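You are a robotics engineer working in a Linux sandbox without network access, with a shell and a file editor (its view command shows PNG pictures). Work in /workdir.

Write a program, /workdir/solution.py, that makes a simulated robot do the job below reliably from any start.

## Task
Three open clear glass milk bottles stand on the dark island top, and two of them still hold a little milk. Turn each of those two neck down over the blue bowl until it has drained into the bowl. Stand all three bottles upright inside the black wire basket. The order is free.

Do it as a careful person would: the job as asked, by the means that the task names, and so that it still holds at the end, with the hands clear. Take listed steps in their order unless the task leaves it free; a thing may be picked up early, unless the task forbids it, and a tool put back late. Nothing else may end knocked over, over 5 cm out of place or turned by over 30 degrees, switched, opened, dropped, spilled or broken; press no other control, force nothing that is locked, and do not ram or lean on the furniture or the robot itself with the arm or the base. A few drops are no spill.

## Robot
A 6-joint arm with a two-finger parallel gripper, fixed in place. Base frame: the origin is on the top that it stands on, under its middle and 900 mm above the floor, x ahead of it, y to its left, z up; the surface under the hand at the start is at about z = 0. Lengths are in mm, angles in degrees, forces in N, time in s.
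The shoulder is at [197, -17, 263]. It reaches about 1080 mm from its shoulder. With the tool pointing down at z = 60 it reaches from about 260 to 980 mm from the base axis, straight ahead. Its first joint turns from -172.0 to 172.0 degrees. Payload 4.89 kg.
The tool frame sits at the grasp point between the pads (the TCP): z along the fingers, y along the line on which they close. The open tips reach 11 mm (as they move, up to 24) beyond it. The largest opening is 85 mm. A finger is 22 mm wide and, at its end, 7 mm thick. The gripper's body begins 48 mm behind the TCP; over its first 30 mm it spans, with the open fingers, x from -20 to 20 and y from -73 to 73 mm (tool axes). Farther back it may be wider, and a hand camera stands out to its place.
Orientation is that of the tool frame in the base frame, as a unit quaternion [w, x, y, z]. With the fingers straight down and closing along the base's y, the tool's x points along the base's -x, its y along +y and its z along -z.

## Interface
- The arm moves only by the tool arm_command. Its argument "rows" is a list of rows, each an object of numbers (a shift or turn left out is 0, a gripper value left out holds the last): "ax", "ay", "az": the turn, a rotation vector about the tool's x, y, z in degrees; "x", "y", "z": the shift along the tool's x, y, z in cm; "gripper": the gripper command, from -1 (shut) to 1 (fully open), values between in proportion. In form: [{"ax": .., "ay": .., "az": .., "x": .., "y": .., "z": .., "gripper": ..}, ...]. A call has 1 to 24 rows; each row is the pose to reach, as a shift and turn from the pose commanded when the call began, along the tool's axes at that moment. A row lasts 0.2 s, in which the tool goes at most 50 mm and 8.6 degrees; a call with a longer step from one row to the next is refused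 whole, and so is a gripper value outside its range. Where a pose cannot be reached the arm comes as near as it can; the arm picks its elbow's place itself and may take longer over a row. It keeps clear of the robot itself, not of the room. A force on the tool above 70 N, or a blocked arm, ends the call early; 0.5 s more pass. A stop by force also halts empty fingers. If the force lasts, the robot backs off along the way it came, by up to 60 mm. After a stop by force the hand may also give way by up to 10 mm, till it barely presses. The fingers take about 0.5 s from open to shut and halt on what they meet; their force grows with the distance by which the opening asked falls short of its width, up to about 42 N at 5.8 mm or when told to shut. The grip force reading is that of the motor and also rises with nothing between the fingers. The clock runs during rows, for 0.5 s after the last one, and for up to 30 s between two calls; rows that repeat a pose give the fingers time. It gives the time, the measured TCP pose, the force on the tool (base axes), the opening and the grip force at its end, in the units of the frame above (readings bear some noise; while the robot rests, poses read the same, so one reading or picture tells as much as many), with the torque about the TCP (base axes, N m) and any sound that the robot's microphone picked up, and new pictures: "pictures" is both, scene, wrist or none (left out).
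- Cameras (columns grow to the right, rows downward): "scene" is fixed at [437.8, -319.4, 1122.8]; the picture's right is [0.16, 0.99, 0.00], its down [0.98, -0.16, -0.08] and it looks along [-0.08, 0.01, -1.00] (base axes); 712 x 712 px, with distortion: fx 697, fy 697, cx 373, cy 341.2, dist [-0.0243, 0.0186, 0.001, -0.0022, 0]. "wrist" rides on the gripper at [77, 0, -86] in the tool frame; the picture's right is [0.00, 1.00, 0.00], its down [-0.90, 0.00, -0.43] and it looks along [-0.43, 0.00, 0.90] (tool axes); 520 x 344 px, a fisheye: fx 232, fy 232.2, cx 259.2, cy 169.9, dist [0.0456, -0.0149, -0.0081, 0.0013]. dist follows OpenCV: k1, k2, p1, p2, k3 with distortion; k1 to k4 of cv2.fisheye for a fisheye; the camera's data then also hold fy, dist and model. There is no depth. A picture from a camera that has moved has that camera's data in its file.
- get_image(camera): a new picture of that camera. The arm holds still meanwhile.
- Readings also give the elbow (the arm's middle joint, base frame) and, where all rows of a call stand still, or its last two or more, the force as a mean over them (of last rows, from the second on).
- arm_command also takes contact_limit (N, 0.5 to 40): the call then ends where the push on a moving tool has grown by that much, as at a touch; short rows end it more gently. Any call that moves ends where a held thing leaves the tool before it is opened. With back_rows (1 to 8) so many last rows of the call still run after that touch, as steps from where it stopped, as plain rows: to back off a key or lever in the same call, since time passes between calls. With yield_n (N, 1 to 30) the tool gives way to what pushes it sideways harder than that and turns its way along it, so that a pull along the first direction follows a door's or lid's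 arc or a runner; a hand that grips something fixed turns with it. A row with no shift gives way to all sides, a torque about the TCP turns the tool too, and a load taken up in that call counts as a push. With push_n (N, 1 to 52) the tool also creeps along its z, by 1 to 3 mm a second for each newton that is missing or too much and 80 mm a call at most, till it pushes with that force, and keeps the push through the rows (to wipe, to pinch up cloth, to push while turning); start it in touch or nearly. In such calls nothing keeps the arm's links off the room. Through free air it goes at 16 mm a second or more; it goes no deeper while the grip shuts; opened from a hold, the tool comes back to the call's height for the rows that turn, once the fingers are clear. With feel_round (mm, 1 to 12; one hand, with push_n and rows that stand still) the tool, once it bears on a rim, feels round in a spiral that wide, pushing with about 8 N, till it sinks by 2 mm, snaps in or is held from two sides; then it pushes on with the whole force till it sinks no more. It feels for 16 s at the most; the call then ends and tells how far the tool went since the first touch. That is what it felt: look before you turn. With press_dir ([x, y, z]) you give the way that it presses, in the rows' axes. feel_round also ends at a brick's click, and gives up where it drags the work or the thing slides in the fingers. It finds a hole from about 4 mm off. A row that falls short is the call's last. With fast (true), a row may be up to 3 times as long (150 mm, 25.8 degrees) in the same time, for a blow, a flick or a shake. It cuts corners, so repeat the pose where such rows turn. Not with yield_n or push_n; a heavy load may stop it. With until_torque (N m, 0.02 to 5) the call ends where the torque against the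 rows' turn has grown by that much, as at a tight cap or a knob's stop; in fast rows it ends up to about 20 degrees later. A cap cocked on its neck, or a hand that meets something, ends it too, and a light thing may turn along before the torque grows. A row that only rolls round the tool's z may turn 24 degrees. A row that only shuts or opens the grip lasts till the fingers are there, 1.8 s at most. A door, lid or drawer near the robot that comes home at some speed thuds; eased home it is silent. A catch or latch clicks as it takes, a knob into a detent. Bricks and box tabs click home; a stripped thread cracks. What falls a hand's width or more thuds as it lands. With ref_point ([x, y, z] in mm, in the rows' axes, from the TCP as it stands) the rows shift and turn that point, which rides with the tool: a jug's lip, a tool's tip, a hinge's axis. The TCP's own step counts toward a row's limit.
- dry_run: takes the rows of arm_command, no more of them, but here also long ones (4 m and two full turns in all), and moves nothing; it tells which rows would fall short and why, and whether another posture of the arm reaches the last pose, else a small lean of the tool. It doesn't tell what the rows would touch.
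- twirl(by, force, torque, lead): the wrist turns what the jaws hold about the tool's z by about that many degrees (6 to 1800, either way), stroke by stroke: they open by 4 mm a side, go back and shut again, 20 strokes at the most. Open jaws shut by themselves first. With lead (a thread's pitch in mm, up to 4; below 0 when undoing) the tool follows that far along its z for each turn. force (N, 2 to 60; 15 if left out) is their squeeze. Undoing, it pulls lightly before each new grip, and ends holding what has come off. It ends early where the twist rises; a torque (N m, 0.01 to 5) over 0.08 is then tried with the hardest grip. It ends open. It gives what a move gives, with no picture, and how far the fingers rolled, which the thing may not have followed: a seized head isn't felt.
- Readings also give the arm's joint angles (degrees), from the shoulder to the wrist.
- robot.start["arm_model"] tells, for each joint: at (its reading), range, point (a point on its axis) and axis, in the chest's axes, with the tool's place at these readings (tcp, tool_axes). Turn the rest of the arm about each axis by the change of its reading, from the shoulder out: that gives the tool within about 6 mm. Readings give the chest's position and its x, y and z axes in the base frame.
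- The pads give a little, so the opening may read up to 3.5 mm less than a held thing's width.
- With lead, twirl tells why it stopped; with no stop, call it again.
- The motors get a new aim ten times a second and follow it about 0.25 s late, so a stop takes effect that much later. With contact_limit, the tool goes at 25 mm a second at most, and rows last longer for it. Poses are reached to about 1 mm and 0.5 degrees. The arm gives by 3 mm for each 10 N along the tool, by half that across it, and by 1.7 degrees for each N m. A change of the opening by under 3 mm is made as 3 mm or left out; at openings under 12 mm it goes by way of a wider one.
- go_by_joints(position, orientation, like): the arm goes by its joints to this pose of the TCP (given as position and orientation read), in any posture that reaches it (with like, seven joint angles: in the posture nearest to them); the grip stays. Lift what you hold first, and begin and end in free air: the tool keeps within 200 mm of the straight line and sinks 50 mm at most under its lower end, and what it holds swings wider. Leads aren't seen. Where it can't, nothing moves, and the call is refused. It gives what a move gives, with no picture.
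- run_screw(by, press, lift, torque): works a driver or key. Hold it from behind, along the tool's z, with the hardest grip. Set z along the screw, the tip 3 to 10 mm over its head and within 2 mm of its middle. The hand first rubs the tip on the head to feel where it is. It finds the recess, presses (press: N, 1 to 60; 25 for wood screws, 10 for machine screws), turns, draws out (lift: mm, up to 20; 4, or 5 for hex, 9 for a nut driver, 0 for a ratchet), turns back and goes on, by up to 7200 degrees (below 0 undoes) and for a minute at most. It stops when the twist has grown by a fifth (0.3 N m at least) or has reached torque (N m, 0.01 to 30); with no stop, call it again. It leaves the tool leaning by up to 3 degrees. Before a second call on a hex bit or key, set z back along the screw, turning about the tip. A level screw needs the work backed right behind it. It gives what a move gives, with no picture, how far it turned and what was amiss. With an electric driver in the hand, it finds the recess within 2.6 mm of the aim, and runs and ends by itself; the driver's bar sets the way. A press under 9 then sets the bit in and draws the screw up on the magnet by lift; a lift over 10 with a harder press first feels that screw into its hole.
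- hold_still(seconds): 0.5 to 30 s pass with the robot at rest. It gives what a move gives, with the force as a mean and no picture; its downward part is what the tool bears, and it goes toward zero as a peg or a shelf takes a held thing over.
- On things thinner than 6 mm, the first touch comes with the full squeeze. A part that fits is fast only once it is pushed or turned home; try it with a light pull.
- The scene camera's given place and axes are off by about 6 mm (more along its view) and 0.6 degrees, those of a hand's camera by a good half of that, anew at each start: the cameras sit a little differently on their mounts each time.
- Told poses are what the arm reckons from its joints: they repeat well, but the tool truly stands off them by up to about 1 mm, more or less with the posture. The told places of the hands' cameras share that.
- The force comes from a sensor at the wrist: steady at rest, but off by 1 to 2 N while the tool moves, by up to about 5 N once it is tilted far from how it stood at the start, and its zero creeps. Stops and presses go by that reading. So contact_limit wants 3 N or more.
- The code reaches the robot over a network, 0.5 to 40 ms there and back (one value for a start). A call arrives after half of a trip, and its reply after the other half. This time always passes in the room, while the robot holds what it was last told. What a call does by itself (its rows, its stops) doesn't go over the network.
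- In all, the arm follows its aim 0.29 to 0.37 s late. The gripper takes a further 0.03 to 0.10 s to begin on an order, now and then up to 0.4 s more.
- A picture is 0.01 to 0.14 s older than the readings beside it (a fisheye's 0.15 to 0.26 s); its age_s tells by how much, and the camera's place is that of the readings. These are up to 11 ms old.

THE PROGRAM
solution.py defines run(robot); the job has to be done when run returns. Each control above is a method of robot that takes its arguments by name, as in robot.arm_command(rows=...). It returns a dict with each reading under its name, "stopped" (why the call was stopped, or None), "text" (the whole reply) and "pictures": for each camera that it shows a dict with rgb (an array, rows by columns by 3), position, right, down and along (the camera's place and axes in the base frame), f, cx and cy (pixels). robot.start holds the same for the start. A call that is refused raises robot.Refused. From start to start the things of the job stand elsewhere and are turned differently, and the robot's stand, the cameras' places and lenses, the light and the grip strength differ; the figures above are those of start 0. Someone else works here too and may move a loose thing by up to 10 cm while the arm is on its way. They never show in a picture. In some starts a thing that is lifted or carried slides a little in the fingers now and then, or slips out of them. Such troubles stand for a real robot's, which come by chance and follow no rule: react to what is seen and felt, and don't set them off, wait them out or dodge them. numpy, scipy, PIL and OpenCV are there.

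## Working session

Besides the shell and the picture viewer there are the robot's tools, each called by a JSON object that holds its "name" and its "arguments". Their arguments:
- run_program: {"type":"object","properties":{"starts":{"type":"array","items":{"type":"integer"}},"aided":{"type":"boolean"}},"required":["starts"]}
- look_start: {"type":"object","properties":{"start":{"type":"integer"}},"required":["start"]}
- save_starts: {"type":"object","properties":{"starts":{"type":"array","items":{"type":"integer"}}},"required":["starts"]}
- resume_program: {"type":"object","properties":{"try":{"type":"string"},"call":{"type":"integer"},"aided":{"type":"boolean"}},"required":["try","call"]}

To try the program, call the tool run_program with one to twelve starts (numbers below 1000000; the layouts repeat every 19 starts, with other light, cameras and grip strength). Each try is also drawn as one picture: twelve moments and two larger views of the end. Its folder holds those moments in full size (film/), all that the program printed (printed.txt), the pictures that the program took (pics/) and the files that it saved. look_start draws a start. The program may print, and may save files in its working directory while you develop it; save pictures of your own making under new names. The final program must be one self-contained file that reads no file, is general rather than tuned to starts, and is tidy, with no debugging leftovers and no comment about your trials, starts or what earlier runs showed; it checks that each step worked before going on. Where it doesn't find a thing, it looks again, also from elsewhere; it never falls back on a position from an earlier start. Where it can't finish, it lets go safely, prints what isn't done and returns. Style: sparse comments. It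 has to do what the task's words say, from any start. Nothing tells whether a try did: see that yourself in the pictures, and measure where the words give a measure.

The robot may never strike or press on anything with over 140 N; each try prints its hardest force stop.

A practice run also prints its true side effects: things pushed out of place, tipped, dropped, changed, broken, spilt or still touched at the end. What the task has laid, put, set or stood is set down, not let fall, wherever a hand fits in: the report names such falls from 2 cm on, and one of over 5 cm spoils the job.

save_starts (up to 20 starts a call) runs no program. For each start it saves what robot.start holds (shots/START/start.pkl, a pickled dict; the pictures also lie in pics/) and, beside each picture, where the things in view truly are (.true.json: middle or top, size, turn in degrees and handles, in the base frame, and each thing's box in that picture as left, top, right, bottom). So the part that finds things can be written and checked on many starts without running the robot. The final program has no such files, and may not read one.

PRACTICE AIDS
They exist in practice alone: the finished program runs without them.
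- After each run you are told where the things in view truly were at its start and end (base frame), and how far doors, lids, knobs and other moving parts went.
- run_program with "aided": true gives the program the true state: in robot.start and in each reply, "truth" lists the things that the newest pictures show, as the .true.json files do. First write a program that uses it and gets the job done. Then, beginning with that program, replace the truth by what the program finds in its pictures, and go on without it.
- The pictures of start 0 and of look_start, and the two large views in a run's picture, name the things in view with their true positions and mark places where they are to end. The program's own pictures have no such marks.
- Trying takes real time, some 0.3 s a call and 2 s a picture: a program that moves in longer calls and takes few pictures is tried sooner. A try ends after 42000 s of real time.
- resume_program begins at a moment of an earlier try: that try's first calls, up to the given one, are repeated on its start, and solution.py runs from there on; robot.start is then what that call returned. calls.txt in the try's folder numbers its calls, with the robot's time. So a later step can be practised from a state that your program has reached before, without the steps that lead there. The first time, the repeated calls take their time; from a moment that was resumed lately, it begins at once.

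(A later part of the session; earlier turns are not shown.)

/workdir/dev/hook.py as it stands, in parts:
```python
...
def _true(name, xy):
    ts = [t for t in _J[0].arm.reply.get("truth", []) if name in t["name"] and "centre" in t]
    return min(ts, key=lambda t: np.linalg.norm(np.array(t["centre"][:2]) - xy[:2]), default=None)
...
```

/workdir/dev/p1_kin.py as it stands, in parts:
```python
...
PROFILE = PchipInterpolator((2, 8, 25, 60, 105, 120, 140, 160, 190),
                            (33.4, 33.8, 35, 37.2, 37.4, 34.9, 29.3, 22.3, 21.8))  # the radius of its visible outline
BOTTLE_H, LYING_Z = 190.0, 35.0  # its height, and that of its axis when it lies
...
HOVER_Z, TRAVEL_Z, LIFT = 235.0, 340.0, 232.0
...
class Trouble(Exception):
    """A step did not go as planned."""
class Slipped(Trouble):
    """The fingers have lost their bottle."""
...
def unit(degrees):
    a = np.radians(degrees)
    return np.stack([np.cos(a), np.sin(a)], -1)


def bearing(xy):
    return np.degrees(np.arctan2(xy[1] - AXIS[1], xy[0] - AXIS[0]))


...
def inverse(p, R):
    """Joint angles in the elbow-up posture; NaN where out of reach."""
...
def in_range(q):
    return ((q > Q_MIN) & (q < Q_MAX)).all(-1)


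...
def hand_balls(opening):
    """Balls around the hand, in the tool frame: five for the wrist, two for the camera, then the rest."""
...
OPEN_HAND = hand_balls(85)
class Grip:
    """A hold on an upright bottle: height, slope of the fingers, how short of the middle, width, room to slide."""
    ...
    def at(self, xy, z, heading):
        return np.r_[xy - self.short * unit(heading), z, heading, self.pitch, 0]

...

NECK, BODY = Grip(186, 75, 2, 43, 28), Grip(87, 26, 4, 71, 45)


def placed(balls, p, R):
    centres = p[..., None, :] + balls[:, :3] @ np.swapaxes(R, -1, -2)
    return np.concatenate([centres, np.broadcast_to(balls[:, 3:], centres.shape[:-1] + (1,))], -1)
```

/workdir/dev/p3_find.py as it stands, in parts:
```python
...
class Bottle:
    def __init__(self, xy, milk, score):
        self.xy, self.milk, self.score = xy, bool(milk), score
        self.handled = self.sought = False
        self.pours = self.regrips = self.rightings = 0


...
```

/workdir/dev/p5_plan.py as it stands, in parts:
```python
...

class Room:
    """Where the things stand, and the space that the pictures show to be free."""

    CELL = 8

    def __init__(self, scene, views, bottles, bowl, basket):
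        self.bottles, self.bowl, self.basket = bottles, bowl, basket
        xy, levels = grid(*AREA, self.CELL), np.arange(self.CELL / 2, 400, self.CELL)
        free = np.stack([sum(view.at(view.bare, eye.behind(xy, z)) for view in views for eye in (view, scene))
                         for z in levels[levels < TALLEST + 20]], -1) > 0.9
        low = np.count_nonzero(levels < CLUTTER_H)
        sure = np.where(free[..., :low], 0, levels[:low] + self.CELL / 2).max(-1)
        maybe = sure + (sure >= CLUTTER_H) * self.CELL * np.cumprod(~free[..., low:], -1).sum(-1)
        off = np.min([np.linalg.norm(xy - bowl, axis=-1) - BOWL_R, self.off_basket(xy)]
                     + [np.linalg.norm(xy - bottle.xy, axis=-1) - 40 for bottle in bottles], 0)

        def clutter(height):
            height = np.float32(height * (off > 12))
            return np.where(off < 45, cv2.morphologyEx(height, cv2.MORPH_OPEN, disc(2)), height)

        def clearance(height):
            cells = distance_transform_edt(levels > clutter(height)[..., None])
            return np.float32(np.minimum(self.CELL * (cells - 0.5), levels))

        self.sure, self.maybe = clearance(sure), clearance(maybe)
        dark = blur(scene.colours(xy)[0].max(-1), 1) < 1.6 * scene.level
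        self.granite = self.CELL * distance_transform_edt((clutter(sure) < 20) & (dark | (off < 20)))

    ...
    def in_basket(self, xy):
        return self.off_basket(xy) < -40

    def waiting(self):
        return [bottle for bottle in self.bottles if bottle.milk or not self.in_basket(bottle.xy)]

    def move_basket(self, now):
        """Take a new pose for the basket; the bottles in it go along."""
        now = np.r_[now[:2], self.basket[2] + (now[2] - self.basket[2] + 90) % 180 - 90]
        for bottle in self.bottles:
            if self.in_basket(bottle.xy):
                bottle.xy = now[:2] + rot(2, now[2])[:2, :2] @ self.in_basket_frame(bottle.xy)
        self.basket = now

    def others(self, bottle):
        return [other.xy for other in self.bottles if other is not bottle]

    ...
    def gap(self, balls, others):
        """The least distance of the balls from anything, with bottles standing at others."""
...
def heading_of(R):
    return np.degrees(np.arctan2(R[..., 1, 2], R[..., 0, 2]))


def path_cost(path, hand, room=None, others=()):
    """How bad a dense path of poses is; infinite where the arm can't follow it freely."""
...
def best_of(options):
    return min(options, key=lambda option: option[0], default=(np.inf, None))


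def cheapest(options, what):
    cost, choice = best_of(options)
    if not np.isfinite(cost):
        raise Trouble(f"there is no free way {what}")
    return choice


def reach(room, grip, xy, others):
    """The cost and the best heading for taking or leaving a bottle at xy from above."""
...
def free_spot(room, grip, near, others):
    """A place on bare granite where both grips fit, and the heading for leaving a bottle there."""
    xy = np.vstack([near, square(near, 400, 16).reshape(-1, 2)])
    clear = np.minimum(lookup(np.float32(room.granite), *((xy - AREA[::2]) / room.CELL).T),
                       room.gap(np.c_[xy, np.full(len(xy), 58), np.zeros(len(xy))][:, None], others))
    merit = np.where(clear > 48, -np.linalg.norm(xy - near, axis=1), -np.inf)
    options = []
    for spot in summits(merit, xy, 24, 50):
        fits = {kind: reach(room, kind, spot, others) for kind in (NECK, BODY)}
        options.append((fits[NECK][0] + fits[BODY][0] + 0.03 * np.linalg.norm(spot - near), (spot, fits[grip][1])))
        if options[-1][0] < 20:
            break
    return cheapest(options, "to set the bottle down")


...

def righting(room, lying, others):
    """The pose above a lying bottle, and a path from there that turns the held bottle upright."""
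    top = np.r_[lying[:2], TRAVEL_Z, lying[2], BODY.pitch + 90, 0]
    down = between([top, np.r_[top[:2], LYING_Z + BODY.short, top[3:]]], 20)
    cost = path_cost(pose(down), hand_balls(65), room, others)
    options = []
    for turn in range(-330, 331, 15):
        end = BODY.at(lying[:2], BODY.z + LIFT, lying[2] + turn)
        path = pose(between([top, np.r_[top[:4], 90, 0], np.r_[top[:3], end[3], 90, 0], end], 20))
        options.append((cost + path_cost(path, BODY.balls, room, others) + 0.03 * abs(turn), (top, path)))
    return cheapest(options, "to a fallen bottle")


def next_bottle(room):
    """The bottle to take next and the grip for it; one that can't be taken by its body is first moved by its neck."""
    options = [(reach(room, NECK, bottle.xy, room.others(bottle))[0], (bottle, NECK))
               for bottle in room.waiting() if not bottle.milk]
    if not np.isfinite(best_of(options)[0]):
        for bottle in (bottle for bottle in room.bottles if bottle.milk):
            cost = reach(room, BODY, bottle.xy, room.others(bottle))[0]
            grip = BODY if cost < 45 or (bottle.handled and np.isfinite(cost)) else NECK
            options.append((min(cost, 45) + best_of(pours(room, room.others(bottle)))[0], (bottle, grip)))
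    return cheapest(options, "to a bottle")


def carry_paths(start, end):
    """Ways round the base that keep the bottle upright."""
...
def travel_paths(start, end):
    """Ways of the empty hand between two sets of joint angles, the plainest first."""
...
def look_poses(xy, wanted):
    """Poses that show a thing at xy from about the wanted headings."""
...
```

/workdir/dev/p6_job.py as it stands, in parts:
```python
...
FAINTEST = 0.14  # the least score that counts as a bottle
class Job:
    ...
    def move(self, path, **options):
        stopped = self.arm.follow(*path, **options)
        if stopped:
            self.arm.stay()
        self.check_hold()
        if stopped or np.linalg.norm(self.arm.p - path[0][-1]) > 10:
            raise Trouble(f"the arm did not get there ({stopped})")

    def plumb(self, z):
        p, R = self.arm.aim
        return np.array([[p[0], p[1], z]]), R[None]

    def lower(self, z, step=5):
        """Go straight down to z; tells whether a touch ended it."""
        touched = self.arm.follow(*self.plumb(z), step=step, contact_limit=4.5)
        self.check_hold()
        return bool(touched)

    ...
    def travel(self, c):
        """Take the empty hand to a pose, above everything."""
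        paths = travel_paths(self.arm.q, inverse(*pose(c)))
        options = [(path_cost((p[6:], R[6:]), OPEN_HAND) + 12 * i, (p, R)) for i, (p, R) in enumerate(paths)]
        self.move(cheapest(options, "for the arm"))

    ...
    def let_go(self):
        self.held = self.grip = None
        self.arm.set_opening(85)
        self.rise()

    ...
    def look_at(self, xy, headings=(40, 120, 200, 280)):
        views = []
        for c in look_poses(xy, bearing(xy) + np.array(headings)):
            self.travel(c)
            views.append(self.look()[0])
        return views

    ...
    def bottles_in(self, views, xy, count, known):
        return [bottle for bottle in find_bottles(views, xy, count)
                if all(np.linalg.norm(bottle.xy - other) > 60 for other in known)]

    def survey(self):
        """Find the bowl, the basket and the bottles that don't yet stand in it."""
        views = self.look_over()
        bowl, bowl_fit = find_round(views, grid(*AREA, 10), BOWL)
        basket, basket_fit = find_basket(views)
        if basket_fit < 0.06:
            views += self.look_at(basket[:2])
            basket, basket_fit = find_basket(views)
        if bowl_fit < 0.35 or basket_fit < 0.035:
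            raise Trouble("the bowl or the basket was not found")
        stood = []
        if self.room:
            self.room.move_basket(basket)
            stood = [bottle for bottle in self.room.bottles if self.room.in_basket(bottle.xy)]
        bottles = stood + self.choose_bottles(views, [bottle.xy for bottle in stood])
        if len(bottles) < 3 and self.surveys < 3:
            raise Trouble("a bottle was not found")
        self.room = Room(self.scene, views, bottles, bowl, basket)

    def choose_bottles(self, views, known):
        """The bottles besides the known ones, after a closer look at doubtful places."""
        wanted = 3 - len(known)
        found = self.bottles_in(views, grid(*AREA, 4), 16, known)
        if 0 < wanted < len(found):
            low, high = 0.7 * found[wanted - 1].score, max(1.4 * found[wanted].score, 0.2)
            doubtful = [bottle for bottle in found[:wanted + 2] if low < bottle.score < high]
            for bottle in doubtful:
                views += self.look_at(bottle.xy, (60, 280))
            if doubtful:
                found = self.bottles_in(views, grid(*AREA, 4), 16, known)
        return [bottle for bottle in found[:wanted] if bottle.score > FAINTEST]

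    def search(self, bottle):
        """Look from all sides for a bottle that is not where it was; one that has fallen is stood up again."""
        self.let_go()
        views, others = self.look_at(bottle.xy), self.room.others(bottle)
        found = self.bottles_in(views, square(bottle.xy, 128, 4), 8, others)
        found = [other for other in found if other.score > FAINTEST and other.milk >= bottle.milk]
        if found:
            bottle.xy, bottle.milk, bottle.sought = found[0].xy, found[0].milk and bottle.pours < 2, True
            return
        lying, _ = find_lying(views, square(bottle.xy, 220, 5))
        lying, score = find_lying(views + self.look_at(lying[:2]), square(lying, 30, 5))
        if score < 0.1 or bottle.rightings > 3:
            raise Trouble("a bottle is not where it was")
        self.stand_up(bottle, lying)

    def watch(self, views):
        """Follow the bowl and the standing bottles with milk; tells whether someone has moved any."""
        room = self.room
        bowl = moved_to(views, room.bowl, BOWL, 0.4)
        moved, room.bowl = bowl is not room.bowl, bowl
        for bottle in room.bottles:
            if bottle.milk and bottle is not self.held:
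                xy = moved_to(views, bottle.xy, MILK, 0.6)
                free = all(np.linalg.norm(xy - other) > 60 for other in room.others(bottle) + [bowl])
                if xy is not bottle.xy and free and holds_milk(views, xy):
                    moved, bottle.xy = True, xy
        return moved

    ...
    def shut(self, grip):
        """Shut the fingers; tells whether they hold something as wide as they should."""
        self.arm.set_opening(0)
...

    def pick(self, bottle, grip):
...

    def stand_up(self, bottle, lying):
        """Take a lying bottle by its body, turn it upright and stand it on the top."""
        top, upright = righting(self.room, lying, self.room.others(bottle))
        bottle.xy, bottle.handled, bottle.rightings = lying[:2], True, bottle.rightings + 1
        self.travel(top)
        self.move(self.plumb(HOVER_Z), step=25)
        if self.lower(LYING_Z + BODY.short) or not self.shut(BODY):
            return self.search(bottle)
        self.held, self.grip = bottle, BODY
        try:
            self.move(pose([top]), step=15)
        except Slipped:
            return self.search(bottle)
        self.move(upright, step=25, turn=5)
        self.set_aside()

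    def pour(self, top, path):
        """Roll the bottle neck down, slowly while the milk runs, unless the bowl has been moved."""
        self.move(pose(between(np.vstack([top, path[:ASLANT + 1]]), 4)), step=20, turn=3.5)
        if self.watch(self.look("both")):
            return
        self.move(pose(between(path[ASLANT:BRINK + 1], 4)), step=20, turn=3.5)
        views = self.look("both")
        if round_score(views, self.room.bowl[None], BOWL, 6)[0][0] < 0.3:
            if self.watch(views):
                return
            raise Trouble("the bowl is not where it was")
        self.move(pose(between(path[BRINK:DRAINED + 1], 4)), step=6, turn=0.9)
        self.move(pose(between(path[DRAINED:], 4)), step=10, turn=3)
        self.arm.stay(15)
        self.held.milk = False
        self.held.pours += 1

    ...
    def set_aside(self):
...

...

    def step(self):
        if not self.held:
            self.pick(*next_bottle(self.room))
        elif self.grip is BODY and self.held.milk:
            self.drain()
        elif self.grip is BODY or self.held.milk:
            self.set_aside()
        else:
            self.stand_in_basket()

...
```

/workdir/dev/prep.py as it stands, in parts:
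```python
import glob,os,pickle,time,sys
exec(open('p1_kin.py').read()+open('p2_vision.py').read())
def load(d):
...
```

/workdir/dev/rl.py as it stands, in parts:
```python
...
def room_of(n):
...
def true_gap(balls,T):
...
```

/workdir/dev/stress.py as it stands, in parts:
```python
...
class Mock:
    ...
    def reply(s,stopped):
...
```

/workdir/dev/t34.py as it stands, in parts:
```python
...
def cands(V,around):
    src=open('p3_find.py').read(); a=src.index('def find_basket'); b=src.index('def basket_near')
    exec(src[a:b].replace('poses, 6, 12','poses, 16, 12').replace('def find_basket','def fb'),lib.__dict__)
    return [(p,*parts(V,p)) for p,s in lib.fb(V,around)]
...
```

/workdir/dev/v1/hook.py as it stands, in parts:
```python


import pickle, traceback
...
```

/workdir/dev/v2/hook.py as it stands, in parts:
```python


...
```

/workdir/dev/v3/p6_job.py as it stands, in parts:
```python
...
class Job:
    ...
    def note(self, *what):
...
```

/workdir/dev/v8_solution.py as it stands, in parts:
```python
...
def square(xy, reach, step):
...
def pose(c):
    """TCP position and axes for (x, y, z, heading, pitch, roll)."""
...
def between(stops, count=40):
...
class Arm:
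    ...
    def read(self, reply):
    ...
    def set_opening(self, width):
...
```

```bash
cd /workdir/dev; python3 - <<'E'
s=open('p5_plan.py').read()
old=s[s.index("def righting(room"):s.index("def next_bottle(room):")]
new='''def righting(room, grip, bottle):
    """The cost of taking a lying bottle from above, the pose above it, and a path that turns it upright."""
    others, top = room.others(bottle), np.r_[bottle.xy, TRAVEL_Z, bottle.heading, grip.pitch + 90, 0]
    down = between([top, np.r_[top[:2], LYING_Z + grip.short, top[3:]]], 20)
    cost, options = path_cost(pose(down), hand_balls(65), room, others), []
    for turn in range(-330, 331, 15) if np.isfinite(cost) else ():
        end = grip.at(bottle.xy, grip.z + LIFT, bottle.heading + turn)
        path = pose(between([top, np.r_[top[:4], 90, 0], np.r_[top[:3], end[3], 90, 0], end], 20))
        options.append((cost + path_cost(path, grip.balls, room, others) + 0.03 * abs(turn), (top, path)))
    return best_of(options)


'''
s=s.replace(old,new)
s=s.replace('''        fits = {kind: reach(room, kind, spot, others) for kind in (NECK, BODY)}
        options.append((fits[NECK][0] + fits[BODY][0] + 0.03 * np.linalg.norm(spot - near), (spot, fits[grip][1])))''','''        fits = {kind: reach(room, kind, spot, others) for kind in {NECK, BODY, grip}}
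        cost = sum(fit[0] for fit in fits.values())
        options.append((cost + 0.03 * np.linalg.norm(spot - near), (spot, fits[grip][1])))''')
open('p5_plan.py','w').write(s)
E
cat > t63.py <<'E'
from rl import *
rng=np.random.default_rng(0); from collections import Counter; cnt=Counter(); used=Counter()
GR=[BODY]+[Grip(87,p,4,71,45) for p in (17,8,0)]
for n in range(19,38):
    room,T=room_of(n); B=list(room.bottles)
    for k in range(8):
        b=B[k%3]; room.bottles=B; oth=room.others(b); home=b.xy
        for _ in range(100):
            d=rng.uniform(0,360); xy=b.xy+rng.uniform(100,150)*unit(d); yaw=d+rng.uniform(-25,25)
            z=np.arange(20,185,20.); balls=np.c_[xy+np.outer(z-87,unit(yaw)),35+0*z,PROFILE(z)-8]
            if room.gap(balls,oth)>0 and true_gap(balls,T)>0: break
        else: cnt['nolie']+=1; continue
        room.bottles=[b]; oth=[]; b.xy,b.heading=xy,yaw; res=[]
        for g in GR:
            c,plan=righting(room,g,b)
            if not np.isfinite(c):
                top=np.r_[xy,TRAVEL_Z,yaw,90+g.pitch,0]; take=np.r_[xy,39,top[3:]]; q=inverse(*pose([top,take]))
                res.append('q6' if (abs(q[:,5])>171).any() else 'range' if not in_range(q).all() else 'self' if not np.isfinite(path_cost(pose(between([top,take],20)),hand_balls(65),SimpleNamespace(gap=lambda b,o:np.array([50]),distance=lambda f,b:np.array([[50]]),maybe=0),oth)) else 'gap%.0f/%.0f'%(room.gap(placed(hand_balls(65),*pose(take)),oth),true_gap(placed(OPEN_HAND,*pose(take)),T)) if not np.isfinite(path_cost(pose(between([top,take],20)),hand_balls(65),room,oth)) else 'turn'); continue
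            top,path=plan
            try:
                p,R=path[0][-1],path[1][-1]; here=np.r_[p,heading_of(R),g.pitch,0]
                spot,h=free_spot(room,g,xy,oth)
                cheapest([(path_cost(pa,g.balls,room,oth),pa) for pa in carry_paths(here,g.at(spot,g.z+LIFT,h))],'carry')
                q0=inverse(*pose(look_poses(xy,bearing(xy)+np.array((40,120,200,280)))[-1]))
                cheapest([(path_cost((p[6:],R[6:]),OPEN_HAND),0) for p,R in travel_paths(q0,inverse(*pose(top)))],'travel')
                res.append('ok'); used[g.pitch]+=1; break
            except Trouble as e: res.append(str(e)[21:]+'!')
        cnt[res[-1][:3]]+=1
        if res[-1]!='ok' or any('!' in r for r in res): print(n,xy,round(yaw),res)
        b.xy=home
print(cnt,used)
E
time python3 t63.py
```

```text
19 [ 288.9 -229.7] 211 ['range', 'range', 'range', 'range']
19 [ 259.  -258.6] 199 ['range', 'range', 'range', 'range']
20 [331.8 268.1] 66 ['turn', 'turn', 'turn', 'self']
20 [590.4  27.9] 310 ['gap-1/0', 'gap-2/-2', 'gap-4/-4', 'gap-8/-6']
20 [316.3 323. ] 57 ['gap-7/37', 'gap-6/46', 'gap-6/56', 'self']
20 [387.8 224.5] 140 ['self', 'self', 'self', 'self']
21 [ 441.6 -206. ] 317 ['q6', 'q6', 'q6', 'q6']
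21 [ 436.7 -201.3] 312 ['q6', 'q6', 'q6', 'q6']
22 [ 242.9 -252.4] 193 ['range', 'range', 'range', 'range']
23 [ 518.3 -255.2] 239 ['gap-5/12', 'gap-4/12', 'gap-4/13', 'gap-4/14']
23 [ 492.9 -275.1] 71 ['gap-10/29', 'gap-9/27', 'gap-7/26', 'gap-5/25']
23 [ 517.3 -272.2] 234 ['gap-1/8', 'gap0/7', 'gap1/6', 'gap1/5']
25 [ 304.3 -142.6] 186 ['range', 'range', 'range', 'range']
25 [577.9 -86.7] 332 ['q6', 'q6', 'q6', 'q6']
25 [ 606.3 -106.2] 312 ['gap-16/5', 'gap-7/21', 'gap-6/37', 'gap-1/32']
26 [ 350.4 -115.7] 203 ['range', 'range', 'range', 'range']
27 [430.7 -70.8] 184 ['range', 'range', 'gap1/70', 'gap2/80']
28 [417.8 -72.4] 175 ['range', 'range', 'gap1/52', 'gap2/64']
28 [ 324.1 -376. ] 233 ['gap-0/131', 'gap0/129', 'gap1/125', 'gap2/121']
29 [ 505.1 -210. ] 312 ['q6', 'q6', 'q6', 'q6']
29 [ 546. -192.] 65 ['gap-15/-18', 'gap-15/-18', 'gap-16/-18', 'gap-16/-18']
29 [ 314.6 -136.8] 153 ['range', 'range', 'range', 'range']
30 [ 460.9 -155.6] 320 ['q6', 'q6', 'q6', 'q6']
31 [ 304.6 -109.7] 95 ['range', 'range', 'range', 'range']
31 [ 523.9 -243.8] 62 ['gap-4/-10', 'gap-4/-9', 'gap-6/-8', 'gap-6/-7']
33 [ 377.2 -203.4] 303 ['q6', 'q6', 'q6', 'q6']
33 [ 543.3 -118.7] 337 ['q6', 'q6', 'q6', 'q6']
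33 [596.1 -70. ] 139 ['gap-8/-2', 'gap-9/-4', 'gap-6/-4', 'gap-6/-3']
34 [ 434.1 -122.8] 322 ['q6', 'q6', 'q6', 'q6']
34 [ 561.  -139.3] 325 ['q6', 'q6', 'q6', 'q6']
34 [ 279.2 -165.5] 217 ['range', 'range', 'range', 'range']
37 [491.8  80.9] 227 ['gap-4/52', 'gap-2/57', 'gap-1/64', 'gap-0/73']
Counter({'ok': 118, 'gap': 12, 'q6': 9, 'ran': 8, 'sel': 3, 'nolie': 2}) Counter({26: 88, 17: 14, 8: 11, 0: 5})
real	0m54.606s
user	0m54.549s
sys	0m0.228s
```

```bash
cd /workdir/dev; python3 - <<'E'
s=open('p5_plan.py').read()
old=s[s.index("def righting(room"):s.index("def next_bottle(room):")]
new='''def righting(room, bottle):
    """A grip for a lying bottle, the pose above it and a path that turns it upright; None if there is no way."""
    others = room.others(bottle)
    for skew, grip in itertools.product((0, -9, 9), LYING_GRIPS):
        top = np.r_[bottle.xy, TRAVEL_Z, bottle.heading + skew, grip.pitch + 90, 0]
        down = pose(between([top, np.r_[bottle.xy, LYING_Z + grip.short, top[3:]]], 20))
        if np.isfinite(path_cost(down, hand_balls(65), room, others)):
            ends = [grip.at(bottle.xy, grip.z + LIFT, top[3] + turn) for turn in sorted(range(-330, 331, 15), key=abs)]
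            paths = [pose(between([top, np.r_[top[:4], 90, 0], np.r_[top[:3], end[3], 90, 0], end])) for end in ends]
            cost, path = best_of((path_cost(path, grip.balls, room, others), path) for path in paths)
            if np.isfinite(cost):
                return grip, top, path


'''
s=s.replace(old,new)
s=s.replace('''               for bottle in room.waiting() if not bottle.milk]''','''               for bottle in room.waiting() if not (bottle.milk or bottle.lying)]''')
s=s.replace('''        return [other.xy for other in self.bottles if other is not bottle]''','''        return covered(other for other in self.bottles if other is not bottle)''')
s=s.replace('''                     + [np.linalg.norm(xy - bottle.xy, axis=-1) - 40 for bottle in bottles], 0)''','''                     + [np.linalg.norm(xy - place, axis=-1) - 40 for place in covered(bottles)], 0)''')
s=s.replace('''class Room:''','''def covered(bottles):
    """The places that bottles take up; a lying one counts as three in a row."""
    return [bottle.xy + d * unit(bottle.heading) for bottle in bottles for d in ((-50, 10, 70) if bottle.lying else (0,))]


class Room:''')
open('p5_plan.py','w').write(s)

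s=open('p1_kin.py').read()
s=s.replace('''NECK, BODY = Grip(186, 75, 2, 43, 28), Grip(87, 26, 4, 71, 45)
''','''NECK, BODY = Grip(186, 75, 2, 43, 28), Grip(87, 26, 4, 71, 45)
LYING_GRIPS = [BODY] + [Grip(BODY.z, pitch, BODY.short, BODY.width, BODY.play) for pitch in (17, 8, 0)]
''')
open('p1_kin.py','w').write(s)

s=open('p3_find.py').read()
s=s.replace('''        self.handled = self.sought = False
        self.pours = self.regrips = self.rightings = 0''','''        self.handled = self.sought = self.lying = False
        self.heading = self.pours = self.regrips = self.falls = 0''')
open('p3_find.py','w').write(s)

s=open('p6_job.py').read()
old=s[s.index("    def search(self, bottle):"):s.index("    def watch(self, views):")]
new='''    def search(self, bottle):
        """Look from all sides for a bottle that is not where it was, standing or else lying."""
        self.let_go()
        views, bottle.lying = self.look_at(bottle.xy), False
        found = self.bottles_in(views, square(bottle.xy, 128, 4), 8, self.room.others(bottle))
        found = [other for other in found if other.score > FAINTEST and other.milk >= bottle.milk]
        if found:
            bottle.xy, bottle.milk, bottle.sought = found[0].xy, found[0].milk and bottle.pours < 2, True
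            return
        lies, _ = find_lying(views, square(bottle.xy, 220, 5))
        lies, score = find_lying(views + self.look_at(lies[:2]), square(lies, 30, 5))
        if score < 0.1 or bottle.falls > 3:
            raise Trouble("a bottle is not where it was")
        bottle.xy, bottle.heading, bottle.lying, bottle.milk = lies[:2], lies[2], True, False
        bottle.falls += 1

'''
s=s.replace(old,new)
old=s[s.index("    def stand_up(self"):s.index("    def pour(self")]
new='''    def stand_up(self, bottle, grip, top, upright):
        """Take a lying bottle by its body, turn it upright and stand it on the top."""
        self.travel(top)
        self.move(self.plumb(HOVER_Z), step=25)
        if self.lower(LYING_Z + grip.short) or not self.shut(grip):
            return self.search(bottle)
        self.held, self.grip, bottle.handled, bottle.lying = bottle, grip, True, False
        try:
            self.move(pose([top]), step=15)
        except Slipped:
            return self.search(bottle)
        self.move(upright, step=25, turn=5)
        self.set_aside()

'''
s=s.replace(old,new)
s=s.replace('''    def step(self):
        if not self.held:
            self.pick(*next_bottle(self.room))
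''','''    def take_next(self):
        for bottle in self.room.bottles:
            way = bottle.lying and righting(self.room, bottle)
            if way:
                return self.stand_up(bottle, *way)
        self.pick(*next_bottle(self.room))

    def step(self):
        if not self.held:
            self.take_next()
''')
s=s.replace('''        stood = []
        if self.room:
            self.room.move_basket(basket)
            stood = [bottle for bottle in self.room.bottles if self.room.in_basket(bottle.xy)]
        bottles = stood + self.choose_bottles(views, [bottle.xy for bottle in stood])''','''        known = []
        if self.room:
            self.room.move_basket(basket)
            known = [bottle for bottle in self.room.bottles if bottle.lying or self.room.in_basket(bottle.xy)]
        bottles = known + self.choose_bottles(views, covered(known), 3 - len(known))''')
s=s.replace('''    def choose_bottles(self, views, known):
        """The bottles besides the known ones, after a closer look at doubtful places."""
        wanted = 3 - len(known)
''','''    def choose_bottles(self, views, known, wanted):
        """The bottles besides those at known places, after a closer look at doubtful ones."""
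''')
open('p6_job.py','w').write(s)
E
cat > fall.py <<'E'

_FALLS, _fell, _frng = {"n": 0}, {}, []
_lift0 = Job.lift
def _topple(self):
    b = self.held
    limit = _LIMIT(b)
    if self.grip is not NECK or b.milk or _fell.get(id(b), 0) >= limit:
        return _lift0(self)
    _fell[id(b)] = _fell.get(id(b), 0) + 1
    if not _frng: _frng.append(np.random.default_rng(int(abs(self.arm.p[0] + self.arm.p[1]) * 10)))
    p0, R0 = self.arm.aim; foot = np.r_[b.xy, 0]; oth = self.room.others(b)
    for k in range(300):
        d = _frng[0].uniform(0, 360)
        z = np.arange(30, 250, 20.); balls = np.c_[b.xy + np.outer(z, unit(d)), 35 + 0 * z, 30 + 0 * z]
        turn = Rotation.from_rotvec(np.outer(np.linspace(0, 28, 12), np.r_[unit(d + 90), 0]), degrees=True).as_matrix()
        path = foot + (0, 0, 20) + turn @ (p0 - foot), turn @ R0
        if self.room.gap(balls, oth) > -k / 15 and np.isfinite(path_cost(path, OPEN_HAND, self.room, oth)):
            break
    note("TOPPLE", d, k)
    self.move(self.plumb(p0[2] + 20), step=10); self.move(path, step=15, turn=3)
    self.held = self.grip = None
    self.arm.set_opening(85); self.move(self.plumb(TRAVEL_Z), step=25)
    raise Slipped("toppled")
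Job.lift = _topple
def _LIMIT(b): return 2 if not b.pours else 0
_stand0 = Job.stand_in_basket
def _short(self):
    _stand0(self)
    if _SHORT: raise KeyboardInterrupt
_SHORT = True
Job.stand_in_basket = _short
E
cat > hook2.py <<'E'

_fl, _rt = find_lying, righting
def find_lying(views, xy):
    got = _fl(views, xy); t = _true("bottle", got[0])
    err = t and (got[0][:2] + 8 * unit(got[0][2]) - t["centre"][:2])
    note("lying", len(views), *got, t and ("along/side", err @ unit(got[0][2]), err @ unit(got[0][2] + 90), {k: t[k] for k in t if k in ("centre", "tilt", "yaw", "turn", "turned")}))
    return got
def righting(room, bottle):
    got = _rt(room, bottle); note("righting", got and (got[0].pitch, got[1], heading_of(got[2][1][-1]))); return got
_su, _sd, _shut = Job.stand_up, Job.set_down, Job.shut
def _sul(self, *a):
    note("> stand_up")
    try: return _su(self, *a)
    except Trouble as t:
        note("TROUBLE stand_up", t); raise
def _sdl(self, xy, floor, play):
    t = _true("bottle", self.arm.p); note("set_down", xy, self.grip.pitch, t and (t["centre"], t["tilt"]))
    return _sd(self, xy, floor, play)
def _shl(self, grip):
    got = _shut(self, grip); note("shut", got, self.arm.width, self.arm.reply["ft_force"]); return got
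Job.stand_up, Job.set_down, Job.shut = _sul, _sdl, _shl
_run = run
def run(robot):
    try: _run(robot)
    except KeyboardInterrupt: note("short end")
E
cat > t63.py <<'E'
from rl import *
rng=np.random.default_rng(0); from collections import Counter; cnt=Counter(); used=Counter(); tm=[]
for n in range(19,38):
    room,T=room_of(n); B=list(room.bottles)
    for k in range(8):
        b=B[k%3]; room.bottles=B; oth=room.others(b); home=b.xy
        for _ in range(100):
            d=rng.uniform(0,360); xy=b.xy+rng.uniform(100,150)*unit(d); yaw=d+rng.uniform(-25,25)
            z=np.arange(20,185,20.); balls=np.c_[xy+np.outer(z-87,unit(yaw)),35+0*z,PROFILE(z)-8]
            if room.gap(balls,oth)>0 and true_gap(balls,T)>0: break
        else: cnt['nolie']+=1; continue
        b.xy,b.heading,b.lying=xy,yaw,True; t=time.time()
        way=righting(room,b); tm.append(time.time()-t); res='now'
        if not way:
            try: next_bottle(room); res='later'
            except Trouble: res='blocked'
            room.bottles=[b]; way=righting(room,b)
        if way:
            g,top,path=way; oth=room.others(b); used[g.pitch,round(top[3]-yaw)]+=1
            try:
                p,R=path[0][-1],path[1][-1]; here=np.r_[p,heading_of(R),g.pitch,0]
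                spot,h=free_spot(room,g,xy,oth)
                cheapest([(path_cost(pa,g.balls,room,oth),pa) for pa in carry_paths(here,g.at(spot,g.z+LIFT,h))],'carry')
                q0=inverse(*pose(look_poses(xy,bearing(xy)+np.array((40,120,200,280)))[-1]))
                cheapest([(path_cost((p[6:],R[6:]),OPEN_HAND),0) for p,R in travel_paths(q0,inverse(*pose(top)))],'travel')
            except Trouble as e: res+=str(e)[20:]+'!'
        else: res='never'
        cnt[res]+=1; b.xy,b.lying=home,False
print(cnt,used,max(tm))
E
time python3 t63.py
```

```text
Counter({'now': 116, 'never': 18, 'later': 16, 'nolie': 2}) Counter({(26, 0): 67, (17, 0): 21, (0, 0): 14, (8, 0): 13, (0, -9): 5, (17, 9): 3, (26, -9): 3, (26, 9): 2, (17, -9): 2, (8, -9): 1, (8, 9): 1}) 1.2164459228515625
real	4m23.537s
user	4m23.320s
sys	0m0.248s
```

```bash
cd /workdir/dev; sh build.sh "hook.py hook2.py fall.py"; cd ..; python3 -c "
import importlib.util as u
s=u.spec_from_file_location('s','solution.py'); m=u.module_from_spec(s); s.loader.exec_module(m); print('ok')"; rm -rf __pycache__
```

```text
ok
```

{"name": "run_program", "arguments": {"starts": [0,1,3,6,10,11,13,17], "aided": true}}

```text
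start 0: the program ran to its end; ended at 980 s after 325 calls; force stops 0; side effects: milk bottle tipped; milk bottle tipped; milk bottle is still touched; milk bottle was dropped, not set down; milk bottle was dropped, not set down; capped milk bottle was let fall 7 cm into its place; picture: runs/023_start0/film.png
truly, at the start (base frame, mm): capped milk bottle middle [383.0, -194.0, 95.0], turned -90.0 degrees; soup bowl middle [390.0, -35.0, 30.0], turned 106.0 degrees; wire basket top [325.0, -610.0, 4.0], turned -180.0 degrees; capped milk bottle middle [470.0, -300.0, 95.0], turned -180.0 degrees; capped milk bottle middle [541.0, -160.0, 95.0], turned 82.0 degrees; dish cloth middle [248.0, -372.0, 1.0], its own corners [[350.0, -260.0, 3.0], [142.0, -269.0, 1.0], [150.0, -478.0, 1.0], [358.0, -469.0, 2.0]], 100% lying open; wire basket middle [325.0, -610.0, 52.0], turned -180.0 degrees
truly, at the end (base frame, mm): capped milk bottle middle [399.0, -320.0, 34.0], turned 172.0 degrees; soup bowl middle [379.0, -30.0, 30.0], turned 109.0 degrees; wire basket top [325.0, -610.0, 4.0], turned -180.0 degrees; capped milk bottle middle [506.0, -240.0, 244.0], turned 160.0 degrees; capped milk bottle middle [561.0, -14.0, 37.0], turned -155.0 degrees; breakfast cup middle [634.0, -294.0, 33.0], turned 160.0 degrees; jar lid middle [660.0, -30.0, 99.0], turned -180.0 degrees; preserve jar middle [540.0, -450.0, 46.0], turned -110.0 degrees; breakfast cup middle [643.0, -424.0, 33.0], turned -165.0 degrees; empty jar middle [660.0, -30.0, 52.0], turned -180.0 degrees; dish cloth middle [248.0, -372.0, 1.0], its own corners [[350.0, -260.0, 3.0], [142.0, -269.0, 1.0], [150.0, -478.0, 1.0], [358.0, -469.0, 2.0]], 100% lying open
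truly, parts that move: pepper mill top turns from 0 (shut) to 360 (open) degrees: -0 at the start, -0 to -0 on the way, -0 at the end
Looking afresh: a bottle is not where it was.
Looking afresh: a bottle is not where it was.
Looking afresh: the arm did not get there (stopped in row 7: the held thing left the tool; the commanded pose is now the measured one).
While letting go: a bottle found no footing.
While letting go: a bottle found no footing.
While letting go: a bottle found no footing.
While letting go: a bottle found no footing.
While letting go: there is no free way to set the bottle down.
While letting go: there is no free way to set the bottle down.
While letting go: there is no free way to set the bottle down.
While letting go: there is no free way to set the bottle down.
Not done: 3 of the bottles are not in the basket, 1 hold milk and 1 were not found. One is still in the hand, for want of a place to stand it.

start 1: the program ran to its end; ended at 382 s after 121 calls; force stops 0; side effects: milk bottle tipped; milk bottle was dropped, not set down; capped milk bottle was let fall 2 cm into its place; picture: runs/023_start1/film.png
truly, at the start (base frame, mm): capped milk bottle middle [270.0, 184.0, 95.0], turned 141.0 degrees; soup bowl middle [205.0, 347.0, 30.0], turned -135.0 degrees; wire basket top [575.0, -248.0, 4.0], turned -141.0 degrees; capped milk bottle middle [498.0, 139.0, 95.0], turned 42.0 degrees; capped milk bottle middle [454.0, 274.0, 95.0], turned 48.0 degrees; jar lid middle [452.0, 481.0, 99.0], turned -135.0 degrees; batter bowl middle [290.0, 559.0, 46.0], turned -135.0 degrees; egg middle [64.0, 393.0, 36.0], turned -131.0 degrees; milk jug middle [97.0, 208.0, 60.0], turned -55.0 degrees; egg middle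 [30.0, 354.0, 36.0], turned -131.0 degrees; empty jar middle [452.0, 481.0, 52.0], turned -135.0 degrees; egg middle [25.0, 428.0, 36.0], turned -131.0 degrees; egg middle [-9.0, 388.0, 36.0], turned -131.0 degrees; small egg rack middle [11.0, 371.0, 18.0], turned -131.0 degrees
truly, at the end (base frame, mm): capped milk bottle middle [633.0, -226.0, 100.0], turned 7.0 degrees; soup bowl middle [205.0, 347.0, 30.0], turned -135.0 degrees; wire basket top [575.0, -248.0, 4.0], turned -141.0 degrees; capped milk bottle middle [498.0, 139.0, 95.0], turned 42.0 degrees; capped milk bottle middle [386.0, 165.0, 34.0], turned -35.0 degrees; pepper mill top middle [835.0, -296.0, 118.0], turned to -0.0 degrees (shut 0.0, open 360.0); salt jar lid middle [771.0, -374.0, 99.0], turned -160.0 degrees; wire basket middle [575.0, -248.0, 52.0], turned -141.0 degrees; salt shaker lid middle [831.0, -364.0, 130.0], turned -135.0 degrees; salt jar middle [771.0, -374.0, 52.0], turned -160.0 degrees; pepper mill middle [835.0, -296.0, 50.0], turned -135.0 degrees; sugar pot lid middle [624.0, -493.0, 78.0], turned -135.0 degrees; salt shaker middle [831.0, -364.0, 55.0], turned -135.0 degrees; spoon stand middle [920.0, -197.0, 135.0], turned -135.0 degrees; sugar pot middle [624.0, -493.0, 34.0], turned -135.0 degrees; preserve jar middle [665.0, 99.0, 46.0], turned -65.0 degrees
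truly, parts that move: pepper mill top turns from 0 (shut) to 360 (open) degrees: -0 at the start, -0 to -0 on the way, -0 at the end

start 3: the program ran to its end; ended at 352 s after 113 calls; force stops 0; side effects: none; picture: runs/023_start3/film.png
truly, at the start (base frame, mm): capped milk bottle middle [346.0, -218.0, 95.0], turned -2.0 degrees; soup bowl middle [381.0, -21.0, 30.0], turned -84.0 degrees; wire basket top [325.0, -610.0, 4.0], turned -180.0 degrees; capped milk bottle middle [406.0, -309.0, 95.0], turned 89.0 degrees; capped milk bottle middle [657.0, -136.0, 95.0], turned -175.0 degrees; preserve jar middle [540.0, -450.0, 46.0], turned -110.0 degrees; wire basket middle [325.0, -610.0, 52.0], turned -180.0 degrees; breakfast cup middle [643.0, -424.0, 33.0], turned -165.0 degrees; dish cloth middle [248.0, -372.0, 1.0], its own corners [[350.0, -260.0, 3.0], [142.0, -269.0, 1.0], [150.0, -478.0, 1.0], [358.0, -469.0, 2.0]], 100% lying open; breakfast cup middle [634.0, -294.0, 33.0], turned 160.0 degrees
truly, at the end (base frame, mm): capped milk bottle middle [346.0, -218.0, 95.0], turned -2.0 degrees; soup bowl middle [381.0, -21.0, 30.0], turned -84.0 degrees; wire basket top [325.0, -610.0, 4.0], turned -180.0 degrees; capped milk bottle middle [406.0, -309.0, 95.0], turned 89.0 degrees; capped milk bottle middle [393.0, -623.0, 100.0], turned 22.0 degrees; pepper mill top middle [381.0, -850.0, 118.0], turned to -0.0 degrees (shut 0.0, open 360.0); wire basket middle [325.0, -610.0, 52.0], turned -180.0 degrees; salt shaker lid middle [331.0, -895.0, 130.0], turned -180.0 degrees; salt jar lid middle [281.0, -860.0, 99.0], turned 155.0 degrees; spoon stand middle [511.0, -840.0, 135.0], turned -180.0 degrees;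 pepper mill middle [381.0, -850.0, 50.0], turned -180.0 degrees; preserve jar middle [540.0, -450.0, 46.0], turned -110.0 degrees; salt jar middle [281.0, -860.0, 52.0], turned 155.0 degrees; teaspoon middle [566.0, -750.0, 3.0], turned -160.0 degrees; salt shaker middle [331.0, -895.0, 55.0], turned -180.0 degrees; dish cloth middle [248.0, -372.0, 1.0], its own corners [[350.0, -260.0, 3.0], [142.0, -269.0, 1.0], [150.0, -478.0, 1.0], [358.0, -469.0, 2.0]], 100% lying open
truly, parts that move: pepper mill top turns from 0 (shut) to 360 (open) degrees: -0 at the start, -0 to -0 on the way, -0 at the end

start 6: the program ran to its end; ended at 824 s after 258 calls; force stops 0; side effects: milk bottle tipped; picture: runs/023_start6/film.png
truly, at the start (base frame, mm): capped milk bottle middle [400.0, -100.0, 95.0], turned -180.0 degrees; soup bowl middle [390.0, 100.0, 30.0], turned -180.0 degrees; wire basket top [325.0, -560.0, 4.0], turned -180.0 degrees; capped milk bottle middle [470.0, -250.0, 95.0], turned -180.0 degrees; capped milk bottle middle [494.0, -31.0, 95.0], turned -100.0 degrees; jar lid middle [660.0, 20.0, 99.0], turned -180.0 degrees; empty jar middle [660.0, 20.0, 52.0], turned -180.0 degrees; breakfast cup middle [634.0, -244.0, 33.0], turned 160.0 degrees; preserve jar middle [540.0, -400.0, 46.0], turned -110.0 degrees; breakfast cup middle [643.0, -374.0, 33.0], turned -165.0 degrees; batter bowl middle [600.0, 190.0, 46.0], turned -180.0 degrees
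truly, at the end (base frame, mm): capped milk bottle middle [392.0, -575.0, 100.0], turned 160.0 degrees; soup bowl middle [390.0, 100.0, 30.0], turned -180.0 degrees; wire basket top [325.0, -560.0, 4.0], turned 180.0 degrees; capped milk bottle middle [470.0, -250.0, 95.0], turned -180.0 degrees; capped milk bottle middle [173.0, -234.0, 35.0], turned 130.0 degrees; pepper mill top middle [381.0, -800.0, 118.0], turned to -0.0 degrees (shut 0.0, open 360.0); wire basket middle [325.0, -560.0, 52.0], turned 180.0 degrees; salt shaker lid middle [331.0, -845.0, 130.0], turned -180.0 degrees; salt jar lid middle [281.0, -810.0, 99.0], turned 155.0 degrees; spoon stand middle [511.0, -790.0, 135.0], turned -180.0 degrees; pepper mill middle [381.0, -800.0, 50.0], turned -180.0 degrees; preserve jar middle [540.0, -400.0, 46.0], turned -110.0 degrees; salt jar middle [281.0, -810.0, 52.0], turned 155.0 degrees; teaspoon middle [566.0, -700.0, 3.0], turned -160.0 degrees; salt shaker middle [331.0, -845.0, 55.0], turned -180.0 degrees
truly, parts that move: pepper mill top turns from 0 (shut) to 360 (open) degrees: -0 at the start, -0 to -0 on the way, -0 at the end
Looking afresh: a bottle is not where it was.
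Looking afresh: a bottle was not found.

start 10: the program ran to its end; ended at 346 s after 117 calls; force stops 0; side effects: none; picture: runs/023_start10/film.png
truly, at the start (base frame, mm): capped milk bottle middle [420.0, -144.0, 95.0], turned 80.0 degrees; soup bowl middle [390.0, 100.0, 30.0], turned -180.0 degrees; wire basket top [325.0, -560.0, 4.0], turned -180.0 degrees; capped milk bottle middle [480.0, -282.0, 95.0], turned 81.0 degrees; capped milk bottle middle [530.0, -80.0, 95.0], turned -180.0 degrees; jar lid middle [660.0, 20.0, 99.0], turned -180.0 degrees; breakfast cup middle [634.0, -244.0, 33.0], turned 160.0 degrees; empty jar middle [660.0, 20.0, 52.0], turned -180.0 degrees; preserve jar middle [540.0, -400.0, 46.0], turned -110.0 degrees; breakfast cup middle [643.0, -374.0, 33.0], turned -165.0 degrees
truly, at the end (base frame, mm): capped milk bottle middle [420.0, -144.0, 95.0], turned 80.0 degrees; soup bowl middle [390.0, 100.0, 30.0], turned -180.0 degrees; wire basket top [325.0, -560.0, 4.0], turned -180.0 degrees; capped milk bottle middle [480.0, -282.0, 95.0], turned 81.0 degrees; capped milk bottle middle [391.0, -573.0, 100.0], turned 58.0 degrees; pepper mill top middle [381.0, -800.0, 118.0], turned to -0.0 degrees (shut 0.0, open 360.0); wire basket middle [325.0, -560.0, 52.0], turned -180.0 degrees; salt shaker lid middle [331.0, -845.0, 130.0], turned -180.0 degrees; salt jar lid middle [281.0, -810.0, 99.0], turned 155.0 degrees; spoon stand middle [511.0, -790.0, 135.0], turned -180.0 degrees; pepper mill middle [381.0, -800.0, 50.0], turned -180.0 degrees; preserve jar middle [540.0, -400.0, 46.0], turned -110.0 degrees; salt jar middle [281.0, -810.0, 52.0], turned 155.0 degrees; teaspoon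 middle [566.0, -700.0, 3.0], turned -160.0 degrees; salt shaker middle [331.0, -845.0, 55.0], turned -180.0 degrees; dish cloth middle [248.0, -322.0, 1.0], its own corners [[350.0, -210.0, 3.0], [142.0, -219.0, 1.0], [150.0, -428.0, 1.0], [358.0, -419.0, 2.0]], 100% lying open
truly, parts that move: pepper mill top turns from 0 (shut) to 360 (open) degrees: -0 at the start, -0 to -0 on the way, -0 at the end

start 11: the program ran to its end; ended at 399 s after 124 calls; force stops 0; side effects: milk bottle tipped; milk bottle is still touched; picture: runs/023_start11/film.png
truly, at the start (base frame, mm): capped milk bottle middle [375.0, -85.0, 95.0], turned -89.0 degrees; soup bowl middle [390.0, 50.0, 30.0], turned -180.0 degrees; wire basket top [325.0, -610.0, 4.0], turned -180.0 degrees; capped milk bottle middle [421.0, -340.0, 95.0], turned 2.0 degrees; capped milk bottle middle [581.0, -136.0, 95.0], turned -5.0 degrees; batter bowl middle [600.0, 140.0, 46.0], turned -180.0 degrees; jar lid middle [660.0, -30.0, 99.0], turned -180.0 degrees; empty jar middle [660.0, -30.0, 52.0], turned -180.0 degrees; egg middle [324.0, 183.0, 36.0], turned -176.0 degrees; egg middle [320.0, 235.0, 36.0], turned -176.0 degrees
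truly, at the end (base frame, mm): capped milk bottle middle [375.0, -85.0, 95.0], turned -90.0 degrees; soup bowl middle [390.0, 50.0, 30.0], turned -180.0 degrees; wire basket top [325.0, -610.0, 4.0], turned -180.0 degrees; capped milk bottle middle [421.0, -340.0, 95.0], turned 2.0 degrees; capped milk bottle middle [216.0, -206.0, 319.0], turned -89.0 degrees; dish cloth middle [248.0, -372.0, 1.0], its own corners [[350.0, -260.0, 3.0], [142.0, -269.0, 1.0], [150.0, -478.0, 1.0], [358.0, -469.0, 2.0]], 100% lying open; milk jug middle [216.0, 29.0, 60.0], turned -100.0 degrees
truly, parts that move: pepper mill top turns from 0 (shut) to 360 (open) degrees: -0 at the start, -0 to -0 on the way, -0 at the end
Looking afresh: a bottle found no footing.
While letting go: a bottle found no footing.
While letting go: there is no free way to set the bottle down.
While letting go: there is no free way to set the bottle down.
While letting go: there is no free way to set the bottle down.
While letting go: there is no free way to set the bottle down.
While letting go: there is no free way to set the bottle down.
While letting go: there is no free way to set the bottle down.
While letting go: there is no free way to set the bottle down.
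Not done: 3 of the bottles are not in the basket, 2 hold milk and 0 were not found. One is still in the hand, for want of a place to stand it.

start 13: the program ran to its end; ended at 472 s after 152 calls; force stops 0; side effects: none; picture: runs/023_start13/film.png
truly, at the start (base frame, mm): capped milk bottle middle [307.0, -210.0, 95.0], turned 3.0 degrees; soup bowl middle [367.0, 50.0, 30.0], turned -175.0 degrees; wire basket top [325.0, -610.0, 4.0], turned -180.0 degrees; capped milk bottle middle [501.0, -314.0, 95.0], turned -99.0 degrees; capped milk bottle middle [530.0, -130.0, 95.0], turned -180.0 degrees; preserve jar middle [540.0, -450.0, 46.0], turned -110.0 degrees; breakfast cup middle [643.0, -424.0, 33.0], turned -165.0 degrees; breakfast cup middle [634.0, -294.0, 33.0], turned 160.0 degrees; dish cloth middle [248.0, -372.0, 1.0], its own corners [[350.0, -260.0, 3.0], [142.0, -269.0, 1.0], [150.0, -478.0, 1.0], [358.0, -469.0, 2.0]], 100% lying open; wire basket middle [325.0, -610.0, 52.0], turned -180.0 degrees
truly, at the end (base frame, mm): capped milk bottle middle [307.0, -210.0, 95.0], turned 3.0 degrees; soup bowl middle [367.0, 50.0, 30.0], turned -175.0 degrees; wire basket top [325.0, -610.0, 4.0], turned 180.0 degrees; capped milk bottle middle [501.0, -314.0, 95.0], turned -99.0 degrees; capped milk bottle middle [388.0, -625.0, 100.0], turned 10.0 degrees; pepper mill top middle [381.0, -850.0, 118.0], turned to -0.0 degrees (shut 0.0, open 360.0); wire basket middle [325.0, -610.0, 52.0], turned 180.0 degrees; salt shaker lid middle [331.0, -895.0, 130.0], turned -180.0 degrees; salt jar lid middle [281.0, -860.0, 99.0], turned 155.0 degrees; spoon stand middle [511.0, -840.0, 135.0], turned -180.0 degrees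; pepper mill middle [381.0, -850.0, 50.0], turned -180.0 degrees; preserve jar middle [540.0, -450.0, 46.0], turned -110.0 degrees; salt jar middle [281.0, -860.0, 52.0], turned 155.0 degrees; salt shaker middle [331.0, -895.0, 55.0], turned -180.0 degrees; teaspoon middle [566.0, -750.0, 3.0], turned -160.0 degrees; dish cloth middle [248.0, -372.0, 1.0], its own corners [[350.0, -260.0, 3.0], [142.0, -269.0, 1.0], [150.0, -478.0, 1.0], [358.0, -469.0, 2.0]], 100% lying open
truly, parts that move: pepper mill top turns from 0 (shut) to 360 (open) degrees: -0 at the start, -0 to -0 on the way, -0 at the end

start 17: the program ran to its end; ended at 417 s after 148 calls; force stops 0; side effects: none; picture: runs/023_start17/film.png
truly, at the start (base frame, mm): capped milk bottle middle [372.0, -165.0, 95.0], turned -86.0 degrees; soup bowl middle [390.0, 0.0, 30.0], turned -180.0 degrees; wire basket top [325.0, -660.0, 4.0], turned -180.0 degrees; capped milk bottle middle [472.0, -322.0, 95.0], turned 0.0 degrees; capped milk bottle middle [627.0, -175.0, 95.0], turned 6.0 degrees; wire basket middle [325.0, -660.0, 52.0], turned -180.0 degrees; dish cloth middle [248.0, -422.0, 1.0], its own corners [[350.0, -310.0, 3.0], [142.0, -319.0, 1.0], [150.0, -528.0, 1.0], [358.0, -519.0, 2.0]], 100% lying open; preserve jar middle [540.0, -500.0, 46.0], turned -110.0 degrees; pepper mill top middle [381.0, -900.0, 118.0], turned to -0.0 degrees (shut 0.0, open 360.0); salt jar lid middle [281.0, -910.0, 99.0], turned 155.0 degrees; salt shaker lid middle [331.0, -945.0, 130.0], turned -180.0 degrees
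truly, at the end (base frame, mm): capped milk bottle middle [371.0, -164.0, 95.0], turned -89.0 degrees; soup bowl middle [390.0, 0.0, 30.0], turned -180.0 degrees; wire basket top [325.0, -660.0, 4.0], turned 180.0 degrees; capped milk bottle middle [470.0, -322.0, 95.0], turned 3.0 degrees; capped milk bottle middle [390.0, -675.0, 100.0], turned -118.0 degrees; pepper mill top middle [381.0, -900.0, 118.0], turned to -0.0 degrees (shut 0.0, open 360.0); wire basket middle [325.0, -660.0, 52.0], turned 180.0 degrees; salt shaker lid middle [331.0, -945.0, 130.0], turned -180.0 degrees; salt jar lid middle [281.0, -910.0, 99.0], turned 155.0 degrees; spoon stand middle [511.0, -890.0, 135.0], turned -180.0 degrees; pepper mill middle [381.0, -900.0, 50.0], turned -180.0 degrees; preserve jar middle [540.0, -500.0, 46.0], turned -110.0 degrees; salt jar middle [281.0, -910.0, 52.0], turned 155.0 degrees; salt shaker middle [331.0, -945.0, 55.0], turned -180.0 degrees; teaspoon middle [566.0, -800.0, 3.0], turned -160.0 degrees; dish cloth middle [248.0, -422.0, 1.0], its own corners [[350.0, -310.0, 3.0], [142.0, -319.0, 1.0], [150.0, -528.0, 1.0], [358.0, -519.0, 2.0]], 100% lying open
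truly, parts that move: pepper mill top turns from 0 (shut) to 360 (open) degrees: -0 at the start, -0 to -0 on the way, -0 at the end
```

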